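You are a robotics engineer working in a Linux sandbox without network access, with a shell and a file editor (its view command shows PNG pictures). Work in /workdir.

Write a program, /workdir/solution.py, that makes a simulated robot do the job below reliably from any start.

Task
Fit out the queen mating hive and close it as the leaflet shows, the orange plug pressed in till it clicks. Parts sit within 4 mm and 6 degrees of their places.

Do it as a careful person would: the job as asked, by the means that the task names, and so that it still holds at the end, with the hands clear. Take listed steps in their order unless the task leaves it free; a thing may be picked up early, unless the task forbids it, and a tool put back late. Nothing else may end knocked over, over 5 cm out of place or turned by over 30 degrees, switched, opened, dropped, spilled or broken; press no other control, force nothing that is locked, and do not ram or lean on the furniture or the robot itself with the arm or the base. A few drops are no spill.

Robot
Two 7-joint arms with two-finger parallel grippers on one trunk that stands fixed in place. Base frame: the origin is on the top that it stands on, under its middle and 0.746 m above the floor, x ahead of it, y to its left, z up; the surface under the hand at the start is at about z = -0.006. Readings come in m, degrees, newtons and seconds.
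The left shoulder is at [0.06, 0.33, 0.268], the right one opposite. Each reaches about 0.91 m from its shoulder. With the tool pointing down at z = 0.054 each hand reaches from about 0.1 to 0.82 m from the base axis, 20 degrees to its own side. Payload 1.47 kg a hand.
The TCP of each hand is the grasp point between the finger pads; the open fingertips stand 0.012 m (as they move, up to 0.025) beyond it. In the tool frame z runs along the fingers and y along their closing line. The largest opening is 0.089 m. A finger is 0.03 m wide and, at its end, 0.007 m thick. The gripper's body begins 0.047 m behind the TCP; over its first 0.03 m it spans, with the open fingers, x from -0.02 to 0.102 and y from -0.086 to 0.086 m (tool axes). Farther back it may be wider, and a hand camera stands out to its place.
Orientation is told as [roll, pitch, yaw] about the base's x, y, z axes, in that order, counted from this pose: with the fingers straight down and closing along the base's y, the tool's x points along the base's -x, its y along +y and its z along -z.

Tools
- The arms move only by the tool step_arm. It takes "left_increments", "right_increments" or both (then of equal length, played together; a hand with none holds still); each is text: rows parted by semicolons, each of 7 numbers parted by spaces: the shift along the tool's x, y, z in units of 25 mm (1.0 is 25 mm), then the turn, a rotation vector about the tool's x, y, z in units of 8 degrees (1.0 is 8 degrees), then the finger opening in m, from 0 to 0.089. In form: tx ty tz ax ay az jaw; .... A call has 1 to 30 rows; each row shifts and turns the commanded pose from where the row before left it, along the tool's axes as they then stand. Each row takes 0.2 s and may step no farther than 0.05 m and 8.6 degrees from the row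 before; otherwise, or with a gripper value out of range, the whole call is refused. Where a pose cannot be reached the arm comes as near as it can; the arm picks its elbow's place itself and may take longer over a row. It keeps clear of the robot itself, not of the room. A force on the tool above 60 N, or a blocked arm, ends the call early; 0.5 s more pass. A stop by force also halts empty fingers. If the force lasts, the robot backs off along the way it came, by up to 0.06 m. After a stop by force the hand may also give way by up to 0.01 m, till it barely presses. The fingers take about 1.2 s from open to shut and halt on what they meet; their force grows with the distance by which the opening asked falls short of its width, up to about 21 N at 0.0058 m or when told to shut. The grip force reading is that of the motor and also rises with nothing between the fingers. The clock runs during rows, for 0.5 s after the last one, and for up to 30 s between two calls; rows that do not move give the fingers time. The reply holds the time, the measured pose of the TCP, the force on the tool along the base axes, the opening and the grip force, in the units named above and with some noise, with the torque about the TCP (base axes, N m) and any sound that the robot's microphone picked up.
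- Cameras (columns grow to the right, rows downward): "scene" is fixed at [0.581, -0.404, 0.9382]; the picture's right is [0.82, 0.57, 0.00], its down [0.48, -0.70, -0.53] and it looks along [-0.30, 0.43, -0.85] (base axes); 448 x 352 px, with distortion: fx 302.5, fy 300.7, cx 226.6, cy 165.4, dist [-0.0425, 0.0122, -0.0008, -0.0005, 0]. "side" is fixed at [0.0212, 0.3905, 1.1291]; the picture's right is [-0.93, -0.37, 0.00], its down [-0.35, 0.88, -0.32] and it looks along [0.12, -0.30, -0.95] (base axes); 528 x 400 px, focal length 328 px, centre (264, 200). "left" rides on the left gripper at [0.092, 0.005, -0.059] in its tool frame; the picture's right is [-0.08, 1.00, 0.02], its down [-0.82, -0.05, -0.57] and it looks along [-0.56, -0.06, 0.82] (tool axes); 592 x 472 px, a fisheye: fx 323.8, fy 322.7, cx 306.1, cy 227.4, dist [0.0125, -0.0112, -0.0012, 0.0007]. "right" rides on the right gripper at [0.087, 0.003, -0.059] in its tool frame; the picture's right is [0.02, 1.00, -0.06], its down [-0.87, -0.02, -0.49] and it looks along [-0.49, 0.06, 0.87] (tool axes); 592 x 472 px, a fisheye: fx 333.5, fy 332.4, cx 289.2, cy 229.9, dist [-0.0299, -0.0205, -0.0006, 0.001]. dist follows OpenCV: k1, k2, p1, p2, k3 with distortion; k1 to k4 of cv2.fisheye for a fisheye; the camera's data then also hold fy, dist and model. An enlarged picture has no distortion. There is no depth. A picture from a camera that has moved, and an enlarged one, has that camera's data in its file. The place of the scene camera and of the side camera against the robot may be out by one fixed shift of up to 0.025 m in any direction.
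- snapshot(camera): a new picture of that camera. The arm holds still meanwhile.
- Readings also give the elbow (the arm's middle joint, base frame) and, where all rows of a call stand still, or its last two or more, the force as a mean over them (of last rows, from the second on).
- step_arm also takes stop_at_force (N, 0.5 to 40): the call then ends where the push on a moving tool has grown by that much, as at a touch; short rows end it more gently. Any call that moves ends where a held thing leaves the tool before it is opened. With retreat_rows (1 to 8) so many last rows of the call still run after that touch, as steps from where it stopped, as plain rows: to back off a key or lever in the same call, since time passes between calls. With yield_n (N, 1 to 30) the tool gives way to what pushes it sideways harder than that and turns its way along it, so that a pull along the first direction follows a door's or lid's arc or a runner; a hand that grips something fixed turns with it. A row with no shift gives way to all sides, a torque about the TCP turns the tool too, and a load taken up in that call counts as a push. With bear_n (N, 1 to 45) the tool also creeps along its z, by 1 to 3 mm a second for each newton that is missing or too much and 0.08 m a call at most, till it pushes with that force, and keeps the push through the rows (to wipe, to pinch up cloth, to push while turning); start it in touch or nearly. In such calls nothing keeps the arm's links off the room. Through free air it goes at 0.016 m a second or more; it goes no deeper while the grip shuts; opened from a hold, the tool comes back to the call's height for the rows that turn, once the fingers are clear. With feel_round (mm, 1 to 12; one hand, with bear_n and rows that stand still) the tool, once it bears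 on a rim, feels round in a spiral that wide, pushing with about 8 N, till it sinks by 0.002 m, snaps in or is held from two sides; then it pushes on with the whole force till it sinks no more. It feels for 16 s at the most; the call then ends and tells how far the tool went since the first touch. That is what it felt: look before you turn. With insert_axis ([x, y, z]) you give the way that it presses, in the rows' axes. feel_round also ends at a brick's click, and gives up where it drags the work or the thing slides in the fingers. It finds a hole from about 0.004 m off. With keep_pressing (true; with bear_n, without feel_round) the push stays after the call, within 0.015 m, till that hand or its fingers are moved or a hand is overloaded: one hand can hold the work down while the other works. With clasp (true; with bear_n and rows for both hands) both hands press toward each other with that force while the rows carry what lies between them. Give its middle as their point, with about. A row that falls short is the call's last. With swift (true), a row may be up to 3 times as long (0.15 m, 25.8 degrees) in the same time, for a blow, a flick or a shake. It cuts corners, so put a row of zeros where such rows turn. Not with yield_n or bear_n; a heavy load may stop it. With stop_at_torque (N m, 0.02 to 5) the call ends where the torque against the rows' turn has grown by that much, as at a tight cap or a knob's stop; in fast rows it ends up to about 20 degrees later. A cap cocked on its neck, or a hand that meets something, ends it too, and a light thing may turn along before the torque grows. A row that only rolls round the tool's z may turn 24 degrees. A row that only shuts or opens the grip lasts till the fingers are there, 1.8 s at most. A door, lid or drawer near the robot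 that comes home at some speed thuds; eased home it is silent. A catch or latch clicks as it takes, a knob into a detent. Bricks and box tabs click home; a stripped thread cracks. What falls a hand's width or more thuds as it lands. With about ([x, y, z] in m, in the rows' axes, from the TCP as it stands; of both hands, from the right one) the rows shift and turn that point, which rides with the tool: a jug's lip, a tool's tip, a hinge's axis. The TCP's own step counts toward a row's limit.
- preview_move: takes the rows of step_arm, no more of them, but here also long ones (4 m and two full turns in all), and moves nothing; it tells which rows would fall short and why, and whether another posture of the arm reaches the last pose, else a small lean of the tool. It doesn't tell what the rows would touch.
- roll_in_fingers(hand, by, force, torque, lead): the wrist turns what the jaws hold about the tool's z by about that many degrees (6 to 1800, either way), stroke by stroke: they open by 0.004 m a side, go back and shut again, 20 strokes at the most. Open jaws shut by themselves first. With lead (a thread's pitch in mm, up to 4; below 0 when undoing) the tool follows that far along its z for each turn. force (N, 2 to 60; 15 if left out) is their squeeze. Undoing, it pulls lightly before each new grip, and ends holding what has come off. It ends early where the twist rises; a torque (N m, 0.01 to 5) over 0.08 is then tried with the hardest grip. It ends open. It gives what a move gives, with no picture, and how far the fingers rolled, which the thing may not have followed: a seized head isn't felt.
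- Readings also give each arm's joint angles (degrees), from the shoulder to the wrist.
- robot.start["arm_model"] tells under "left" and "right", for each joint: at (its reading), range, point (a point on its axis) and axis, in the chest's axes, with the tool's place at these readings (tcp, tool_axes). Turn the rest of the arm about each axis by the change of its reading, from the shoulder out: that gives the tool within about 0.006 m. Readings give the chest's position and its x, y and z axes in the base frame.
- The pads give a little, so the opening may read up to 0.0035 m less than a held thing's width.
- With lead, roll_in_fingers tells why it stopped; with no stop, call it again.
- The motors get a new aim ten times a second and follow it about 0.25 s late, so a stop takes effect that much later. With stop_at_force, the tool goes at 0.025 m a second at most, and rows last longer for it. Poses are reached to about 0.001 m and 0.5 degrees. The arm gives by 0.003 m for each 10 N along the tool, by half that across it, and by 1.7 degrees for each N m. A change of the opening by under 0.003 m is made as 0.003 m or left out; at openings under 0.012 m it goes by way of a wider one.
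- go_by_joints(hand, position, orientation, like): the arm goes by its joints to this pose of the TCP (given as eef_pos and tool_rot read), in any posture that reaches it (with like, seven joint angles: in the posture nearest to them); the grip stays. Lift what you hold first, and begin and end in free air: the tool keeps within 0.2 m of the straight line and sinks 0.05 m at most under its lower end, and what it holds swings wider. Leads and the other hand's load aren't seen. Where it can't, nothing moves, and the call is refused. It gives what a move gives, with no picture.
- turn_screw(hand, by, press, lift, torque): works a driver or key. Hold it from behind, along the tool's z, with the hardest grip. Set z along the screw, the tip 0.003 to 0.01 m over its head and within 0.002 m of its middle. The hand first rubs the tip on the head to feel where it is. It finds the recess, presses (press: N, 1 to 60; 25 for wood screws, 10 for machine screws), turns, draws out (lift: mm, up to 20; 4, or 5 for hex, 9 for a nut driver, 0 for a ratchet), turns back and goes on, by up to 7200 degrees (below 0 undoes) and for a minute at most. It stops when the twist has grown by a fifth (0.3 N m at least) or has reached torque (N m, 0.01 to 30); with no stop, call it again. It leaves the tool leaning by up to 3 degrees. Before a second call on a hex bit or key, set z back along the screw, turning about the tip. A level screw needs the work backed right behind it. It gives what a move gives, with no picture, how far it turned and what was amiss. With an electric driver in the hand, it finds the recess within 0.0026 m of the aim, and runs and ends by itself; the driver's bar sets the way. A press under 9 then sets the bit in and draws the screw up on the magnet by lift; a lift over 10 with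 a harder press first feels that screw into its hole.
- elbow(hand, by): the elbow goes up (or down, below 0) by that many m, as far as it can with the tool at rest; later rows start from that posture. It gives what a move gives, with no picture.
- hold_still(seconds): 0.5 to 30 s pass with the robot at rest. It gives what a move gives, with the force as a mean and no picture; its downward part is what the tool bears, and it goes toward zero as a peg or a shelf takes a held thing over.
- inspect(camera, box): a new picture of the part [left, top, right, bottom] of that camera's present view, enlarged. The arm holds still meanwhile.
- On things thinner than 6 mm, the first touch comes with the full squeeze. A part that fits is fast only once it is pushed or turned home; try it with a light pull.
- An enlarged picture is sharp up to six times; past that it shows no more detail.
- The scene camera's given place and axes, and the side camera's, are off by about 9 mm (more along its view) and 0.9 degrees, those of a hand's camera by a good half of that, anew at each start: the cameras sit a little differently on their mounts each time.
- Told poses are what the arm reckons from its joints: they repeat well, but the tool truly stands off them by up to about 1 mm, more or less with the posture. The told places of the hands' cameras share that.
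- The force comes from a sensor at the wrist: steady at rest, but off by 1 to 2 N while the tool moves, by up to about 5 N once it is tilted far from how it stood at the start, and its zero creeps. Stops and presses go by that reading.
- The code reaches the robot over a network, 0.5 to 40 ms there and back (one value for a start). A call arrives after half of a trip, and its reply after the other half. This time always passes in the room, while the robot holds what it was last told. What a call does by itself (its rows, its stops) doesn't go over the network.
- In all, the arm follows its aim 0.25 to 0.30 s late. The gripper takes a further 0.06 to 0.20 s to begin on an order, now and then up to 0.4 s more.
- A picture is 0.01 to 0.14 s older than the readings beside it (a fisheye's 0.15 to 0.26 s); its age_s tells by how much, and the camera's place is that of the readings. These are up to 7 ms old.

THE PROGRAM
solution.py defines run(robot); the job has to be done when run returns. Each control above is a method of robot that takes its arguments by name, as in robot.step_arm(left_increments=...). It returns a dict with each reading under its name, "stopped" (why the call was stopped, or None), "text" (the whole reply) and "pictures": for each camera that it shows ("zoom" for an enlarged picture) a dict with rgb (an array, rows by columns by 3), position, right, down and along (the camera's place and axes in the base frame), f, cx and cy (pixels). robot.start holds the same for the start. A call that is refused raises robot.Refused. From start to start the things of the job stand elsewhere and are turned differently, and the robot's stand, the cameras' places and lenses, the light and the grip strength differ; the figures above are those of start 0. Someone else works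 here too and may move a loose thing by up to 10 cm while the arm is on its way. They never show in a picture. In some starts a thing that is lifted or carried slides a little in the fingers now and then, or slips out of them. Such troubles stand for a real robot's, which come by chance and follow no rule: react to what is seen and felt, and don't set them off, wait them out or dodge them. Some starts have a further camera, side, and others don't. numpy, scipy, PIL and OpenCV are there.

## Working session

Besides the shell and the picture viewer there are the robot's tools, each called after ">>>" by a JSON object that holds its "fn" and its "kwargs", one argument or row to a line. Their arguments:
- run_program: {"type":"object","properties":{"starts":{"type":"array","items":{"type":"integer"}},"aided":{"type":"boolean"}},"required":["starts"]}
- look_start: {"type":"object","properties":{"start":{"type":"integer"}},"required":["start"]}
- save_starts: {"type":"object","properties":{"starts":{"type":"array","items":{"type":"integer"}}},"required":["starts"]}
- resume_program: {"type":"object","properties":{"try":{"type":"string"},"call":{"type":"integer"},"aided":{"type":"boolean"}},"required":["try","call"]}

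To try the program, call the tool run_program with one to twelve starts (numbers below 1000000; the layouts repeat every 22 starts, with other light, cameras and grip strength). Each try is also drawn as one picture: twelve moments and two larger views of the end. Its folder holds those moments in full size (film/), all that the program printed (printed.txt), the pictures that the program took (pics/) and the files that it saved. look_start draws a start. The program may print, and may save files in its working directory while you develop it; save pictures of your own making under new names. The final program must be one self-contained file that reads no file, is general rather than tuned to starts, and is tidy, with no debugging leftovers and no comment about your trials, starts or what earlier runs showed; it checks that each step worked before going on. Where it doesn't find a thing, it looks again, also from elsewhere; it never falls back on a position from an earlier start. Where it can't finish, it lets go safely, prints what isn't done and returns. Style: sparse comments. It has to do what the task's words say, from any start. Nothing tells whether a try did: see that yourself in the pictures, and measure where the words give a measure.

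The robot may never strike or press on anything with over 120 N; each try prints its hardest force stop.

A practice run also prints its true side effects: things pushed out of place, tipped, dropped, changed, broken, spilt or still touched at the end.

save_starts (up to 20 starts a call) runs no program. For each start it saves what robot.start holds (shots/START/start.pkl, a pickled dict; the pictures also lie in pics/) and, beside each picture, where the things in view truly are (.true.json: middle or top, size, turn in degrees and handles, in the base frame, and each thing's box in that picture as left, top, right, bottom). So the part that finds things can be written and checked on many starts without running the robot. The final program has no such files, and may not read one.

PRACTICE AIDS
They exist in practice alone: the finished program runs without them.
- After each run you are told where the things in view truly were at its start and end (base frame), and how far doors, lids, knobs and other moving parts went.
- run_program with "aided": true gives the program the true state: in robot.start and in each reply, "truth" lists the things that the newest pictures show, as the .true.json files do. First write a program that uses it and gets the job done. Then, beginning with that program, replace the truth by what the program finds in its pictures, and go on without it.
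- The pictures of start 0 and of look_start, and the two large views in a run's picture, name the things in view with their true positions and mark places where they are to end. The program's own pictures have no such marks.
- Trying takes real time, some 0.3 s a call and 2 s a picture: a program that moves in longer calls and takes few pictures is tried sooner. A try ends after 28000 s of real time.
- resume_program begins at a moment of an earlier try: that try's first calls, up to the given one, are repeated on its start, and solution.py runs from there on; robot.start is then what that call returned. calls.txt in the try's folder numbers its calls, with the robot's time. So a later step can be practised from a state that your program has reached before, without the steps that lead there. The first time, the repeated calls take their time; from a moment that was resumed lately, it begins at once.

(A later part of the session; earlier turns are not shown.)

>>> {"fn": "run_program", "kwargs": {
  "starts": [207,208,213,218,222,224,227,229,230,235,240,244],
  "aided": false
}}

```text
start 207: the program ran to its end; ended at 1028 s after 673 calls; force stops 0; side effects: none; picture: runs/034_start207/film.png
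truly, at the start (base frame, m): blue hive box middle [0.456, 0.307, 0.055], turned 94.0 degrees; comb frame middle [0.426, 0.035, 0.056], turned 102.0 degrees; comb frame middle [0.437, -0.013, 0.056], turned 102.0 degrees; comb frame middle [0.447, -0.061, 0.056], turned 114.0 degrees; comb frame middle [0.458, -0.109, 0.056], turned 102.0 degrees; wire queen excluder middle [0.416, 0.08, 0.053], turned -78.0 degrees; white syrup feeder middle [0.2, -0.153, 0.045], turned -40.0 degrees; cork float middle [0.119, 0.116, 0.042], turned 68.0 degrees; cork float middle [0.378, -0.247, 0.042], turned 157.0 degrees; crown board middle [0.044, 0.647, 0.01], turned -119.0 degrees; narrow feeder lid middle [0.05, 0.458, 0.01], turned 77.0 degrees; hive roof middle [0.574, 0.65, 0.035], turned -86.0 degrees; orange queen cell plug middle [0.218, 0.213, 0.007], turned -43.0 degrees; frame stand middle [0.437, -0.012, 0.045], turned -78.0 degrees; plug block middle [0.213, 0.463, 0.013], turned -85.0 degrees; leaflet middle [0.688, 0.215, 0.137], turned -91.0 degrees
truly, at the end (base frame, m): blue hive box middle [0.456, 0.307, 0.055], turned 94.0 degrees; comb frame middle [0.441, 0.322, 0.06], turned -86.0 degrees; comb frame middle [0.448, 0.225, 0.06], turned 95.0 degrees; comb frame middle [0.443, 0.289, 0.06], turned -86.0 degrees; comb frame middle [0.446, 0.257, 0.06], turned -86.0 degrees; wire queen excluder middle [0.439, 0.346, 0.057], turned -86.0 degrees; white syrup feeder middle [0.437, 0.378, 0.057], turned -86.0 degrees; cork float middle [0.464, 0.38, 0.058], turned -177.0 degrees; cork float middle [0.411, 0.375, 0.058], turned -176.0 degrees; crown board middle [0.444, 0.274, 0.123], turned -86.0 degrees; narrow feeder lid middle [0.436, 0.38, 0.123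], turned 94.0 degrees; hive roof middle [0.443, 0.308, 0.13], turned -85.0 degrees; orange queen cell plug middle [0.444, 0.274, 0.111], turned -5.0 degrees

start 208: the program ran to its end; ended at 961 s after 636 calls; force stops 0; side effects: none; picture: runs/034_start208/film.png
truly, at the start (base frame, m): blue hive box middle [0.401, 0.174, 0.051], turned 103.0 degrees; comb frame middle [0.476, -0.113, 0.051], turned 75.0 degrees; comb frame middle [0.46, -0.166, 0.051], turned 85.0 degrees; comb frame middle [0.449, -0.214, 0.051], turned 76.0 degrees; comb frame middle [0.437, -0.262, 0.051], turned 93.0 degrees; wire queen excluder middle [0.483, -0.073, 0.048], turned -104.0 degrees; white syrup feeder middle [0.235, 0.057, 0.041], turned -26.0 degrees; cork float middle [0.071, -0.067, 0.038], turned 179.0 degrees; cork float middle [0.248, -0.312, 0.038], turned -50.0 degrees; crown board middle [0.165, 0.54, 0.006], turned 0.0 degrees; narrow feeder lid middle [0.272, 0.394, 0.006], turned 93.0 degrees; hive roof middle [0.506, 0.5, 0.031], turned 87.0 degrees; orange queen cell plug middle [0.194, 0.243, 0.0], turned 141.0 degrees; frame stand middle [0.461, -0.165, 0.041], turned -104.0 degrees; leaflet middle [0.704, 0.125, 0.118], turned -98.0 degrees; plug block middle [0.255, 0.287, 0.011], turned -89.0 degrees
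truly, at the end (base frame, m): blue hive box middle [0.401, 0.175, 0.051], turned 103.0 degrees; comb frame middle [0.391, 0.155, 0.056], turned 103.0 degrees; comb frame middle [0.405, 0.092, 0.056], turned 103.0 degrees; comb frame middle [0.383, 0.186, 0.056], turned 103.0 degrees; comb frame middle [0.397, 0.123, 0.056], turned 103.0 degrees; wire queen excluder middle [0.377, 0.21, 0.053], turned -77.0 degrees; white syrup feeder middle [0.37, 0.242, 0.052], turned -77.0 degrees; cork float middle [0.396, 0.249, 0.054], turned 103.0 degrees; cork float middle [0.344, 0.236, 0.054], turned -167.0 degrees; crown board middle [0.395, 0.139, 0.121], turned -77.0 degrees; narrow feeder lid middle [0.37, 0.243, 0.118], turned 103.0 degrees; hive roof middle [0.388, 0.172, 0.126], turned -77.0 degrees; orange queen cell plug middle [0.395, 0.139, 0.11], turned 25.0 degrees

start 213: the program ran to its end; ended at 1098 s after 683 calls; force stops 0; side effects: none; picture: runs/034_start213/film.png
truly, at the start (base frame, m): blue hive box middle [0.398, -0.065, 0.056], turned -98.0 degrees; comb frame middle [0.413, -0.372, 0.056], turned -113.0 degrees; comb frame middle [0.406, -0.423, 0.056], turned 82.0 degrees; comb frame middle [0.399, -0.473, 0.056], turned 82.0 degrees; comb frame middle [0.392, -0.524, 0.056], turned 82.0 degrees; wire queen excluder middle [0.42, -0.325, 0.053], turned -98.0 degrees; white syrup feeder middle [0.056, -0.195, 0.046], turned -89.0 degrees; cork float middle [0.113, -0.536, 0.043], turned -105.0 degrees; cork float middle [0.189, -0.377, 0.043], turned 161.0 degrees; crown board middle [0.216, 0.42, 0.011], turned -16.0 degrees; narrow feeder lid middle [0.235, -0.001, 0.011], turned -86.0 degrees; hive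 roof middle [0.481, 0.26, 0.036], turned -82.0 degrees; orange queen cell plug middle [0.125, 0.196, 0.007], turned 148.0 degrees; frame stand middle [0.406, -0.422, 0.046], turned -98.0 degrees; plug block middle [0.304, 0.092, 0.014], turned -64.0 degrees; leaflet middle [0.714, -0.192, 0.133], turned -96.0 degrees
truly, at the end (base frame, m): blue hive box middle [0.398, -0.065, 0.056], turned -98.0 degrees; comb frame middle [0.41, -0.083, 0.062], turned 81.0 degrees; comb frame middle [0.42, -0.018, 0.062], turned 82.0 degrees; comb frame middle [0.414, -0.05, 0.062], turned -98.0 degrees; comb frame middle [0.425, 0.014, 0.062], turned 81.0 degrees; wire queen excluder middle [0.406, -0.107, 0.059], turned -98.0 degrees; white syrup feeder middle [0.403, -0.141, 0.058], turned -98.0 degrees; cork float middle [0.432, -0.147, 0.059], turned -8.0 degrees; cork float middle [0.377, -0.138, 0.059], turned 81.0 degrees; crown board middle [0.416, -0.035, 0.125], turned -98.0 degrees; narrow feeder lid middle [0.401, -0.141, 0.125], turned 82.0 degrees; hive roof middle [0.413, -0.068, 0.133], turned 82.0 degrees; orange queen cell plug middle [0.416, -0.035, 0.113], turned -29.0 degrees; frame stand middle [0.405, -0.421, 0.046], turned -98.0 degrees

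start 218: the program ran to its end; ended at 1073 s after 710 calls; force stops 0; side effects: none; picture: runs/034_start218/film.png
truly, at the start (base frame, m): blue hive box middle [0.334, 0.289, 0.052], turned -98.0 degrees; comb frame middle [0.421, -0.03, 0.054], turned 95.0 degrees; comb frame middle [0.425, -0.078, 0.054], turned 95.0 degrees; comb frame middle [0.429, -0.125, 0.054], turned 89.0 degrees; comb frame middle [0.433, -0.173, 0.054], turned 78.0 degrees; wire queen excluder middle [0.418, 0.015, 0.051], turned -85.0 degrees; white syrup feeder middle [0.286, -0.23, 0.041], turned 4.0 degrees; cork float middle [0.53, 0.167, 0.038], turned 81.0 degrees; cork float middle [0.27, -0.054, 0.038], turned -151.0 degrees; crown board middle [0.174, 0.698, 0.005], turned -115.0 degrees; narrow feeder lid middle [0.122, 0.166, 0.005], turned -55.0 degrees; hive roof middle [0.544, 0.637, 0.031], turned 31.0 degrees; orange queen cell plug middle [0.528, 0.321, -0.001], turned 139.0 degrees; frame stand middle [0.425, -0.077, 0.042], turned -85.0 degrees; plug block middle [0.279, 0.475, 0.01], turned -76.0 degrees; leaflet middle [0.674, 0.188, 0.131], turned -92.0 degrees
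truly, at the end (base frame, m): blue hive box middle [0.334, 0.288, 0.052], turned -98.0 degrees; comb frame middle [0.356, 0.337, 0.057], turned -98.0 degrees; comb frame middle [0.36, 0.37, 0.057], turned 83.0 degrees; comb frame middle [0.352, 0.304, 0.057], turned 82.0 degrees; comb frame middle [0.347, 0.271, 0.057], turned 82.0 degrees; wire queen excluder middle [0.343, 0.246, 0.054], turned -97.0 degrees; white syrup feeder middle [0.339, 0.212, 0.053], turned -98.0 degrees; cork float middle [0.312, 0.216, 0.055], turned -98.0 degrees; cork float middle [0.366, 0.207, 0.055], turned -8.0 degrees; crown board middle [0.353, 0.319, 0.122], turned -98.0 degrees; narrow feeder lid middle [0.338, 0.21, 0.122], turned -98.0 degrees; hive roof middle [0.349, 0.288, 0.13], turned -98.0 degrees; orange queen cell plug middle [0.353, 0.319, 0.11], turned -47.0 degrees; plug block middle [0.279, 0.475, 0.01], turned -76.0 degrees

start 222: the program ran to its end; ended at 1187 s after 735 calls; force stops 0; side effects: none; picture: runs/034_start222/film.png
truly, at the start (base frame, m): blue hive box middle [0.342, 0.028, 0.059], turned -94.0 degrees; comb frame middle [0.541, 0.396, 0.063], turned -148.0 degrees; comb frame middle [0.589, 0.409, 0.063], turned -165.0 degrees; comb frame middle [0.636, 0.422, 0.063], turned 19.0 degrees; comb frame middle [0.684, 0.435, 0.063], turned -165.0 degrees; wire queen excluder middle [0.477, 0.381, 0.06], turned -170.0 degrees; white syrup feeder middle [0.221, -0.201, 0.049], turned 8.0 degrees; cork float middle [0.537, 0.063, 0.045], turned -150.0 degrees; cork float middle [0.181, -0.075, 0.045], turned -63.0 degrees; crown board middle [0.231, 0.334, 0.014], turned -8.0 degrees; narrow feeder lid middle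 [0.124, 0.147, 0.014], turned -8.0 degrees; hive roof middle [0.454, -0.3, 0.039], turned -106.0 degrees; orange queen cell plug middle [0.193, 0.036, 0.01], turned 170.0 degrees; frame stand middle [0.588, 0.409, 0.05], turned 15.0 degrees; plug block middle [0.241, 0.192, 0.019], turned 83.0 degrees
truly, at the end (base frame, m): blue hive box middle [0.343, 0.028, 0.059], turned -94.0 degrees; comb frame middle [0.363, 0.108, 0.064], turned -94.0 degrees; comb frame middle [0.357, 0.012, 0.064], turned -94.0 degrees; comb frame middle [0.359, 0.076, 0.064], turned -94.0 degrees; comb frame middle [0.359, 0.044, 0.064], turned 86.0 degrees; wire queen excluder middle [0.355, -0.012, 0.061], turned 86.0 degrees; white syrup feeder middle [0.352, -0.042, 0.06], turned -94.0 degrees; cork float middle [0.326, -0.041, 0.061], turned 86.0 degrees; cork float middle [0.379, -0.042, 0.061], turned 176.0 degrees; crown board middle [0.359, 0.059, 0.126], turned -94.0 degrees; narrow feeder lid middle [0.352, -0.046, 0.126], turned -94.0 degrees; hive roof middle [0.359, 0.027, 0.133], turned 86.0 degrees; orange queen cell plug middle [0.359, 0.059, 0.114], turned 174.0 degrees

start 224: the program ran to its end; ended at 1164 s after 744 calls; force stops 0; side effects: none; picture: runs/034_start224/film.png
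truly, at the start (base frame, m): blue hive box middle [0.312, 0.045, 0.055], turned -92.0 degrees; comb frame middle [0.393, -0.205, 0.053], turned 85.0 degrees; comb frame middle [0.389, -0.255, 0.053], turned -80.0 degrees; comb frame middle [0.385, -0.305, 0.053], turned 85.0 degrees; comb frame middle [0.381, -0.356, 0.053], turned -84.0 degrees; wire queen excluder middle [0.397, -0.158, 0.051], turned -95.0 degrees; white syrup feeder middle [0.182, -0.45, 0.045], turned -2.0 degrees; cork float middle [0.291, -0.474, 0.041], turned -83.0 degrees; cork float middle [0.152, -0.106, 0.041], turned 87.0 degrees; crown board middle [0.249, 0.378, 0.01], turned -12.0 degrees; narrow feeder lid middle [0.13, 0.066, 0.01], turned 29.0 degrees; hive roof middle [0.466, 0.37, 0.035], turned -92.0 degrees; orange queen cell plug middle [0.461, 0.018, 0.003], turned -139.0 degrees; frame stand middle [0.389, -0.254, 0.044], turned -95.0 degrees; leaflet middle [0.62, -0.1, 0.136], turned -99.0 degrees; plug block middle [0.261, 0.232, 0.012], turned -121.0 degrees
truly, at the end (base frame, m): blue hive box middle [0.312, 0.044, 0.055], turned -92.0 degrees; comb frame middle [0.329, 0.094, 0.06], turned -92.0 degrees; comb frame middle [0.327, 0.061, 0.06], turned 88.0 degrees; comb frame middle [0.331, 0.126, 0.06], turned 88.0 degrees; comb frame middle [0.326, 0.029, 0.06], turned 88.0 degrees; wire queen excluder middle [0.324, 0.004, 0.057], turned -92.0 degrees; white syrup feeder middle [0.324, -0.029, 0.056], turned 88.0 degrees; cork float middle [0.351, -0.031, 0.058], turned 88.0 degrees; cork float middle [0.297, -0.028, 0.058], turned -2.0 degrees; crown board middle [0.328, 0.078, 0.123], turned 87.0 degrees; narrow feeder lid middle [0.324, -0.031, 0.123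], turned -92.0 degrees; hive roof middle [0.327, 0.044, 0.131], turned 88.0 degrees; orange queen cell plug middle [0.328, 0.078, 0.111], turned -23.0 degrees

start 227: the program ran to its end; ended at 1144 s after 729 calls; force stops 0; side effects: none; picture: runs/034_start227/film.png
truly, at the start (base frame, m): blue hive box middle [0.369, -0.037, 0.049], turned -97.0 degrees; comb frame middle [0.42, -0.329, 0.049], turned -63.0 degrees; comb frame middle [0.44, -0.384, 0.049], turned -73.0 degrees; comb frame middle [0.455, -0.43, 0.049], turned -68.0 degrees; comb frame middle [0.471, -0.481, 0.049], turned -64.0 degrees; wire queen excluder middle [0.404, -0.284, 0.046], turned -71.0 degrees; white syrup feeder middle [0.141, -0.111, 0.039], turned -153.0 degrees; cork float middle [0.258, -0.396, 0.035], turned 43.0 degrees; cork float middle [0.133, -0.515, 0.035], turned 40.0 degrees; crown board middle [0.253, 0.36, 0.004], turned 11.0 degrees; narrow feeder lid middle [0.403, 0.165, 0.004], turned -91.0 degrees; hive roof middle [0.519, 0.326, 0.029], turned 76.0 degrees; orange queen cell plug middle [0.533, 0.06, 0.001], turned 138.0 degrees; plug block middle [0.28, 0.13, 0.009], turned -48.0 degrees; frame stand middle [0.436, -0.376, 0.039], turned -71.0 degrees
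truly, at the end (base frame, m): blue hive box middle [0.37, -0.037, 0.049], turned -97.0 degrees; comb frame middle [0.383, -0.054, 0.054], turned -97.0 degrees; comb frame middle [0.394, 0.041, 0.054], turned -97.0 degrees; comb frame middle [0.385, -0.022, 0.054], turned -97.0 degrees; comb frame middle [0.39, 0.01, 0.054], turned 83.0 degrees; wire queen excluder middle [0.379, -0.078, 0.051], turned -97.0 degrees; white syrup feeder middle [0.375, -0.109, 0.05], turned 82.0 degrees; cork float middle [0.35, -0.104, 0.051], turned 80.0 degrees; cork float middle [0.4, -0.113, 0.051], turned 83.0 degrees; crown board middle [0.388, -0.005, 0.115], turned 83.0 degrees; hive roof middle [0.382, -0.039, 0.123], turned -97.0 degrees

start 229: the program ran to its end; ended at 956 s after 649 calls; force stops 0; side effects: none; picture: runs/034_start229/film.png
truly, at the start (base frame, m): blue hive box middle [0.456, 0.307, 0.055], turned 94.0 degrees; comb frame middle [0.426, 0.035, 0.056], turned 102.0 degrees; comb frame middle [0.437, -0.013, 0.056], turned 102.0 degrees; comb frame middle [0.447, -0.061, 0.056], turned 114.0 degrees; comb frame middle [0.458, -0.109, 0.056], turned 102.0 degrees; wire queen excluder middle [0.416, 0.08, 0.053], turned -78.0 degrees; white syrup feeder middle [0.2, -0.153, 0.045], turned -40.0 degrees; cork float middle [0.119, 0.116, 0.042], turned 68.0 degrees; cork float middle [0.378, -0.247, 0.042], turned 157.0 degrees; crown board middle [0.044, 0.647, 0.01], turned -119.0 degrees; narrow feeder lid middle [0.05, 0.458, 0.01], turned 77.0 degrees; hive roof middle [0.574, 0.65, 0.035], turned -86.0 degrees; orange queen cell plug middle [0.22, 0.211, 0.007], turned -38.0 degrees; frame stand middle [0.437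, -0.012, 0.045], turned -78.0 degrees; leaflet middle [0.688, 0.215, 0.137], turned -91.0 degrees; plug block middle [0.213, 0.463, 0.013], turned -85.0 degrees
truly, at the end (base frame, m): blue hive box middle [0.455, 0.308, 0.055], turned 94.0 degrees; comb frame middle [0.444, 0.258, 0.06], turned -86.0 degrees; comb frame middle [0.446, 0.225, 0.06], turned 95.0 degrees; comb frame middle [0.441, 0.322, 0.06], turned -86.0 degrees; comb frame middle [0.443, 0.29, 0.06], turned -86.0 degrees; wire queen excluder middle [0.437, 0.347, 0.057], turned -86.0 degrees; white syrup feeder middle [0.435, 0.38, 0.057], turned -86.0 degrees; cork float middle [0.461, 0.382, 0.058], turned -175.0 degrees; cork float middle [0.408, 0.377, 0.058], turned -176.0 degrees; crown board middle [0.443, 0.275, 0.123], turned -85.0 degrees; narrow feeder lid middle [0.436, 0.381, 0.123], turned 94.0 degrees; hive roof middle [0.44, 0.308, 0.13], turned -86.0 degrees; orange queen cell plug middle [0.443, 0.275, 0.111], turned -19.0 degrees

start 230: the program ran to its end; ended at 1087 s after 686 calls; force stops 0; side effects: none; picture: runs/034_start230/film.png
truly, at the start (base frame, m): blue hive box middle [0.401, 0.174, 0.051], turned 103.0 degrees; comb frame middle [0.476, -0.113, 0.051], turned 75.0 degrees; comb frame middle [0.46, -0.166, 0.051], turned 85.0 degrees; comb frame middle [0.449, -0.214, 0.051], turned 76.0 degrees; comb frame middle [0.437, -0.262, 0.051], turned 93.0 degrees; wire queen excluder middle [0.483, -0.073, 0.048], turned -104.0 degrees; white syrup feeder middle [0.235, 0.057, 0.041], turned -26.0 degrees; cork float middle [0.071, -0.067, 0.038], turned 179.0 degrees; cork float middle [0.248, -0.312, 0.038], turned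 -50.0 degrees; crown board middle [0.165, 0.54, 0.006], turned 0.0 degrees; narrow feeder lid middle [0.272, 0.394, 0.006], turned 93.0 degrees; hive roof middle [0.506, 0.5, 0.031], turned 87.0 degrees; orange queen cell plug middle [0.193, 0.245, 0.0], turned 141.0 degrees; frame stand middle [0.461, -0.165, 0.041], turned -104.0 degrees; plug block middle [0.255, 0.287, 0.011], turned -89.0 degrees; leaflet middle [0.704, 0.125, 0.118], turned -98.0 degrees
truly, at the end (base frame, m): blue hive box middle [0.401, 0.174, 0.051], turned 103.0 degrees; comb frame middle [0.384, 0.186, 0.056], turned 103.0 degrees; comb frame middle [0.406, 0.092, 0.056], turned 103.0 degrees; comb frame middle [0.397, 0.123, 0.056], turned 102.0 degrees; comb frame middle [0.39, 0.154, 0.056], turned 103.0 degrees; wire queen excluder middle [0.379, 0.209, 0.053], turned -77.0 degrees; white syrup feeder middle [0.372, 0.239, 0.052], turned -77.0 degrees; cork float middle [0.401, 0.247, 0.054], turned -169.0 degrees; cork float middle [0.345, 0.234, 0.054], turned -167.0 degrees; crown board middle [0.395, 0.138, 0.118], turned -77.0 degrees; narrow feeder lid middle [0.37, 0.243, 0.118], turned 103.0 degrees; hive roof middle [0.386, 0.171, 0.126], turned 103.0 degrees

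start 235: the program ran to its end; ended at 1191 s after 767 calls; force stops 0; side effects: none; picture: runs/034_start235/film.png
truly, at the start (base frame, m): blue hive box middle [0.398, -0.065, 0.056], turned -98.0 degrees; comb frame middle [0.413, -0.372, 0.056], turned -113.0 degrees; comb frame middle [0.406, -0.423, 0.056], turned 82.0 degrees; comb frame middle [0.399, -0.473, 0.056], turned 82.0 degrees; comb frame middle [0.392, -0.524, 0.056], turned 82.0 degrees; wire queen excluder middle [0.42, -0.325, 0.053], turned -98.0 degrees; white syrup feeder middle [0.056, -0.195, 0.046], turned -89.0 degrees; cork float middle [0.113, -0.536, 0.043], turned -105.0 degrees; cork float middle [0.189, -0.377, 0.043], turned 161.0 degrees; crown board middle [0.216, 0.42, 0.011], turned -16.0 degrees; narrow feeder lid middle [0.235, -0.001, 0.011], turned -86.0 degrees; hive roof middle [0.481, 0.26, 0.036], turned -82.0 degrees; orange queen cell plug middle [0.129, 0.201, 0.007], turned 148.0 degrees; plug block middle [0.304, 0.092, 0.014], turned -64.0 degrees; frame stand middle [0.406, -0.422, 0.046], turned -98.0 degrees; leaflet middle [0.714, -0.192, 0.133], turned -96.0 degrees
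truly, at the end (base frame, m): blue hive box middle [0.397, -0.064, 0.056], turned -98.0 degrees; comb frame middle [0.414, -0.05, 0.062], turned 82.0 degrees; comb frame middle [0.419, -0.017, 0.062], turned -98.0 degrees; comb frame middle [0.424, 0.016, 0.062], turned 82.0 degrees; comb frame middle [0.409, -0.082, 0.062], turned 82.0 degrees; wire queen excluder middle [0.405, -0.106, 0.059], turned -98.0 degrees; white syrup feeder middle [0.402, -0.135, 0.058], turned -98.0 degrees; cork float middle [0.431, -0.138, 0.059], turned -7.0 degrees; cork float middle [0.376, -0.132, 0.059], turned 82.0 degrees; crown board middle [0.415, -0.036, 0.125], turned -98.0 degrees; hive roof middle [0.412, -0.067, 0.133], turned 82.0 degrees; frame stand middle [0.406, -0.422, 0.046], turned -98.0 degrees

start 240: the program ran to its end; ended at 1270 s after 774 calls; force stops 0; side effects: none; picture: runs/034_start240/film.png
truly, at the start (base frame, m): blue hive box middle [0.334, 0.289, 0.052], turned -98.0 degrees; comb frame middle [0.421, -0.03, 0.054], turned 95.0 degrees; comb frame middle [0.425, -0.078, 0.054], turned 95.0 degrees; comb frame middle [0.429, -0.125, 0.054], turned 89.0 degrees; comb frame middle [0.433, -0.173, 0.054], turned 78.0 degrees; wire queen excluder middle [0.418, 0.015, 0.051], turned -85.0 degrees; white syrup feeder middle [0.286, -0.23, 0.041], turned 4.0 degrees; cork float middle [0.53, 0.167, 0.038], turned 81.0 degrees; cork float middle [0.27, -0.054, 0.038], turned -151.0 degrees; crown board middle [0.174, 0.698, 0.005], turned -115.0 degrees; narrow feeder lid middle [0.122, 0.166, 0.005], turned -55.0 degrees; hive roof middle [0.544, 0.637, 0.031], turned 31.0 degrees; orange queen cell plug middle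 [0.537, 0.32, 0.002], turned 70.0 degrees; frame stand middle [0.425, -0.077, 0.042], turned -85.0 degrees; plug block middle [0.279, 0.475, 0.01], turned -76.0 degrees; leaflet middle [0.674, 0.188, 0.131], turned -92.0 degrees
truly, at the end (base frame, m): blue hive box middle [0.334, 0.287, 0.052], turned -98.0 degrees; comb frame middle [0.346, 0.27, 0.057], turned -98.0 degrees; comb frame middle [0.361, 0.369, 0.057], turned 82.0 degrees; comb frame middle [0.35, 0.302, 0.057], turned 82.0 degrees; comb frame middle [0.356, 0.336, 0.057], turned 82.0 degrees; wire queen excluder middle [0.342, 0.245, 0.054], turned -98.0 degrees; white syrup feeder middle [0.338, 0.211, 0.053], turned -98.0 degrees; cork float middle [0.31, 0.214, 0.055], turned -98.0 degrees; cork float middle [0.364, 0.206, 0.055], turned -6.0 degrees; crown board middle [0.354, 0.32, 0.122], turned -98.0 degrees; narrow feeder lid middle [0.338, 0.209, 0.122], turned -98.0 degrees; hive roof middle [0.349, 0.286, 0.13], turned -98.0 degrees; orange queen cell plug middle [0.354, 0.32, 0.11], turned 10.0 degrees; plug block middle [0.279, 0.475, 0.01], turned -76.0 degrees

start 244: the program ran to its end; ended at 1062 s after 693 calls; force stops 0; side effects: none; picture: runs/034_start244/film.png
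truly, at the start (base frame, m): blue hive box middle [0.342, 0.028, 0.059], turned -94.0 degrees; comb frame middle [0.541, 0.396, 0.063], turned -148.0 degrees; comb frame middle [0.589, 0.409, 0.063], turned -165.0 degrees; comb frame middle [0.636, 0.422, 0.063], turned 19.0 degrees; comb frame middle [0.684, 0.435, 0.063], turned -165.0 degrees; wire queen excluder middle [0.477, 0.381, 0.06], turned -170.0 degrees; white syrup feeder middle [0.221, -0.201, 0.049], turned 8.0 degrees; cork float middle [0.537, 0.063, 0.045], turned -150.0 degrees; cork float middle [0.181, -0.075, 0.045], turned -63.0 degrees; crown board middle [0.231, 0.334, 0.014], turned -8.0 degrees; narrow feeder lid middle [0.124, 0.147, 0.014], turned -8.0 degrees; hive roof middle [0.454, -0.3, 0.039], turned -106.0 degrees; orange queen cell plug middle [0.191, 0.038, 0.01], turned 164.0 degrees; frame stand middle [0.588, 0.409, 0.05], turned 15.0 degrees; leaflet middle [0.708, 0.0, 0.135], turned -91.0 degrees; plug block middle [0.241, 0.192, 0.019], turned 83.0 degrees
truly, at the end (base frame, m): blue hive box middle [0.343, 0.028, 0.059], turned -94.0 degrees; comb frame middle [0.361, 0.109, 0.064], turned -94.0 degrees; comb frame middle [0.356, 0.012, 0.064], turned -94.0 degrees; comb frame middle [0.357, 0.043, 0.064], turned -94.0 degrees; comb frame middle [0.36, 0.076, 0.064], turned 86.0 degrees; wire queen excluder middle [0.355, -0.012, 0.061], turned 86.0 degrees; white syrup feeder middle [0.351, -0.042, 0.06], turned -94.0 degrees; cork float middle [0.322, -0.039, 0.061], turned 87.0 degrees; cork float middle [0.379, -0.045, 0.061], turned 176.0 degrees; crown board middle [0.358, 0.059, 0.126], turned -94.0 degrees; narrow feeder lid middle [0.352, -0.046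, 0.126], turned 86.0 degrees; hive roof middle [0.357, 0.027, 0.133], turned 86.0 degrees; orange queen cell plug middle [0.358, 0.059, 0.114], turned 22.0 degrees
```

```bash
cd /workdir && grep -E "SAY|Trace" runs/034_*/out.txt | cut -c1-170 | head -70; wc -l src/*.py; cat build.sh
```

```text
runs/034_start207/out.txt: 244 #124 SAY feeder: the feeder slipped out of the fingers
runs/034_start222/out.txt: 776 #503 SAY crown board: the crown board slipped out of the fingers
runs/034_start222/out.txt: 944 #587 SAY plug: the plug is not where it was
runs/034_start224/out.txt: 378 #213 SAY float: the float slipped out of the fingers
runs/034_start230/out.txt: 960 #612 SAY roof: the roof is not between the fingers
runs/034_start235/out.txt: 516 #319 SAY frame: the frame cannot be gripped where it lay
runs/034_start235/out.txt: 543 #337 SAY frame: the frame cannot be gripped where it lay
runs/034_start240/out.txt: 865 #569 SAY plug: the plug is not between the fingers
runs/034_start240/out.txt:1005 #634 SAY plug: the plug has shifted in the fingers
runs/034_start240/out.txt:1078 #659 SAY plug: the plug is not where it was
  111 src/a_geom.py
  159 src/b_shapes.py
  113 src/c1_view.py
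  254 src/c2_find.py
  297 src/d_arm.py
  277 src/e_bench.py
  259 src/f_plan.py
  308 src/g_hand.py
  114 src/h_job.py
 1892 total
#!/bin/bash
# usage: build.sh [dev tails...]
cd /workdir
python3 - "$@" <<'PY'
import sys,glob
parts=[open(f).read().strip('\n') for f in sorted(glob.glob('src/*.py'))]+[open('dev/'+f+'.py').read() for f in sys.argv[1:]]
open('solution.py','w').write('\n\n\n'.join(parts)+'\n')
PY
python3 -c "import solution"
```

```bash
cd /workdir && cat src/h_job.py
```

```text
# ---------------------------------------------------------------- the job

# In mm: each part's place in its host, the heights over it to look from, and how far above it it may be let go.
# Symmetry is the turn after which the part is the same.
Step = namedtuple("Step", "name place stages slack symmetry host", defaults=(180, "box"))
STEPS = [
    Step("feeder", (75.4, 0, 12.8), (120,), 5),
    *(Step("float", (0, y, 3), (116,), 5, 90, "feeder") for y in (28.2, -28.2)),
    Step("excluder", (41, 0, 13), (120, 21), 4.5),
    *(Step("frame", (x, 0, 19), (114, 21), 4.5) for x in FRAME_X),
    Step("lid", (76.4, 0, 118), (11,), 3),
    Step("crown board", (-34.4, 0, 118), (13,), 3),
    Step("plug", (0, 0, -20), (32,), 10, 30, "crown board"),
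    Step("roof", (0, 0, 100), (32,), 8),
]


def find_again(bench, thing, host, seat):
    if thing is bench.box:
        bench.seek(thing)
    elif thing.host not in bench.arms:
        bench.recover(thing, host, seat)
    thing.pinched &= thing.host is bench.stand


def press_plug(bench, plug):
    def clicked():
        return any(arm.clicks for arm in bench.arms)

    for down in presses(bench, plug.world((0, 0, PLUG.height)), bench.obstacles(plug))[:2]:
        with suppress(Failed):
            bear_down(bench, down, 10 if clicked() else 52, 0.05)
        back_off(bench)
        if clicked():
            return
    raise Lost(plug, "did not click")


def seats_for(bench, step):
    host = next(thing for thing in bench.things if thing.name == step.host)
    return host, [shift(*host.scale * MM * step.place) @ turn(z=yaw) for yaw in range(0, 360, step.symmetry)]


def refit_knocked(bench):
    """Looks over the box, and puts back what has been knocked out of its seat."""
    views = bench.close_ups(bench.box.world((0, 0, 110)), 0.17)
    bench.track(bench.box, views, DRIFT, least=PLAIN[BOX])
    for part, step in bench.fitted.items():
        seen = bench.track(part, views, (12, 6, 6, 2, 2, 6), part.at(z=part.shape.height), PLAIN[part.shape])
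        if seen and not seated(part, *seats_for(bench, step)) and best_move(bench, part, *seats_for(bench, step)):
            fit_part(bench, part, bench.fitted.pop(part))
            return


def fit_part(bench, part, step):
    host, seats = seats_for(bench, step)
    stages, slack = (np.multiply(value, host.scale[0] * MM) for value in (step.stages, step.slack))
    trouble, troubles = None, []
    for _ in range(18):
        try:
            if isinstance(trouble, Lost):
                find_again(bench, trouble.thing, host, seats[0])
            elif isinstance(trouble, Blocked):
                refit_knocked(bench)
            elif move := plan_move(bench, part, host, seats):
                if part.host is not move.arm:
                    take(bench, part, move)
                put(bench, part, move, *((stages, slack) if move.host is host else ([0.01], 0.005)))
            else:
                if part.bottom < bench.level + 0.005 and part.score > SURE:
                    drag_clear(bench, part)
                raise Lost(part, "cannot be gripped where it lay")
            if seated(part, host, seats) and not isinstance(trouble, Slipped):
                if part.shape is PLUG:
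                    press_plug(bench, part)
                bench.fitted[part] = step
                return
            trouble = None
        except Failed as failure:
            trouble = failure
            troubles.append(str(trouble))
            print(f"{step.name}: {trouble}")
            back_off(bench)
            if troubles.count(str(trouble)) >= trouble.times:
                break
    raise Failed(f"the {step.name} could not be put in its place")


def clear_hands(bench):
    """Sets down whatever is still held, and parks the arms."""
    for arm in 3 * bench.arms:
        back_off(bench)
        if part := arm.held:
            seats = [*free_seats(bench, part), *free_seats(bench, part, righted=False)]
            if move := best_move(bench, part, bench.table, seats):
                with suppress(Failed):
                    put(bench, part, move, [0.04], 0.04)
    back_off(bench)
    for arm in bench.arms:
        with suppress(Failed):
            bench.park(arm)


def run(robot):
    bench = Bench(robot)
    try:
        bench.survey()
        for step in STEPS:
            part = next(thing for thing in bench.things if thing.name == step.name and thing not in bench.fitted)
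            fit_part(bench, part, step)
    except Failed as trouble:
        undone = [step.name for step in STEPS if step not in bench.fitted.values()]
        print(f"Stopped: {trouble}. Not done: {', '.join(undone)}.")
    clear_hands(bench)
```

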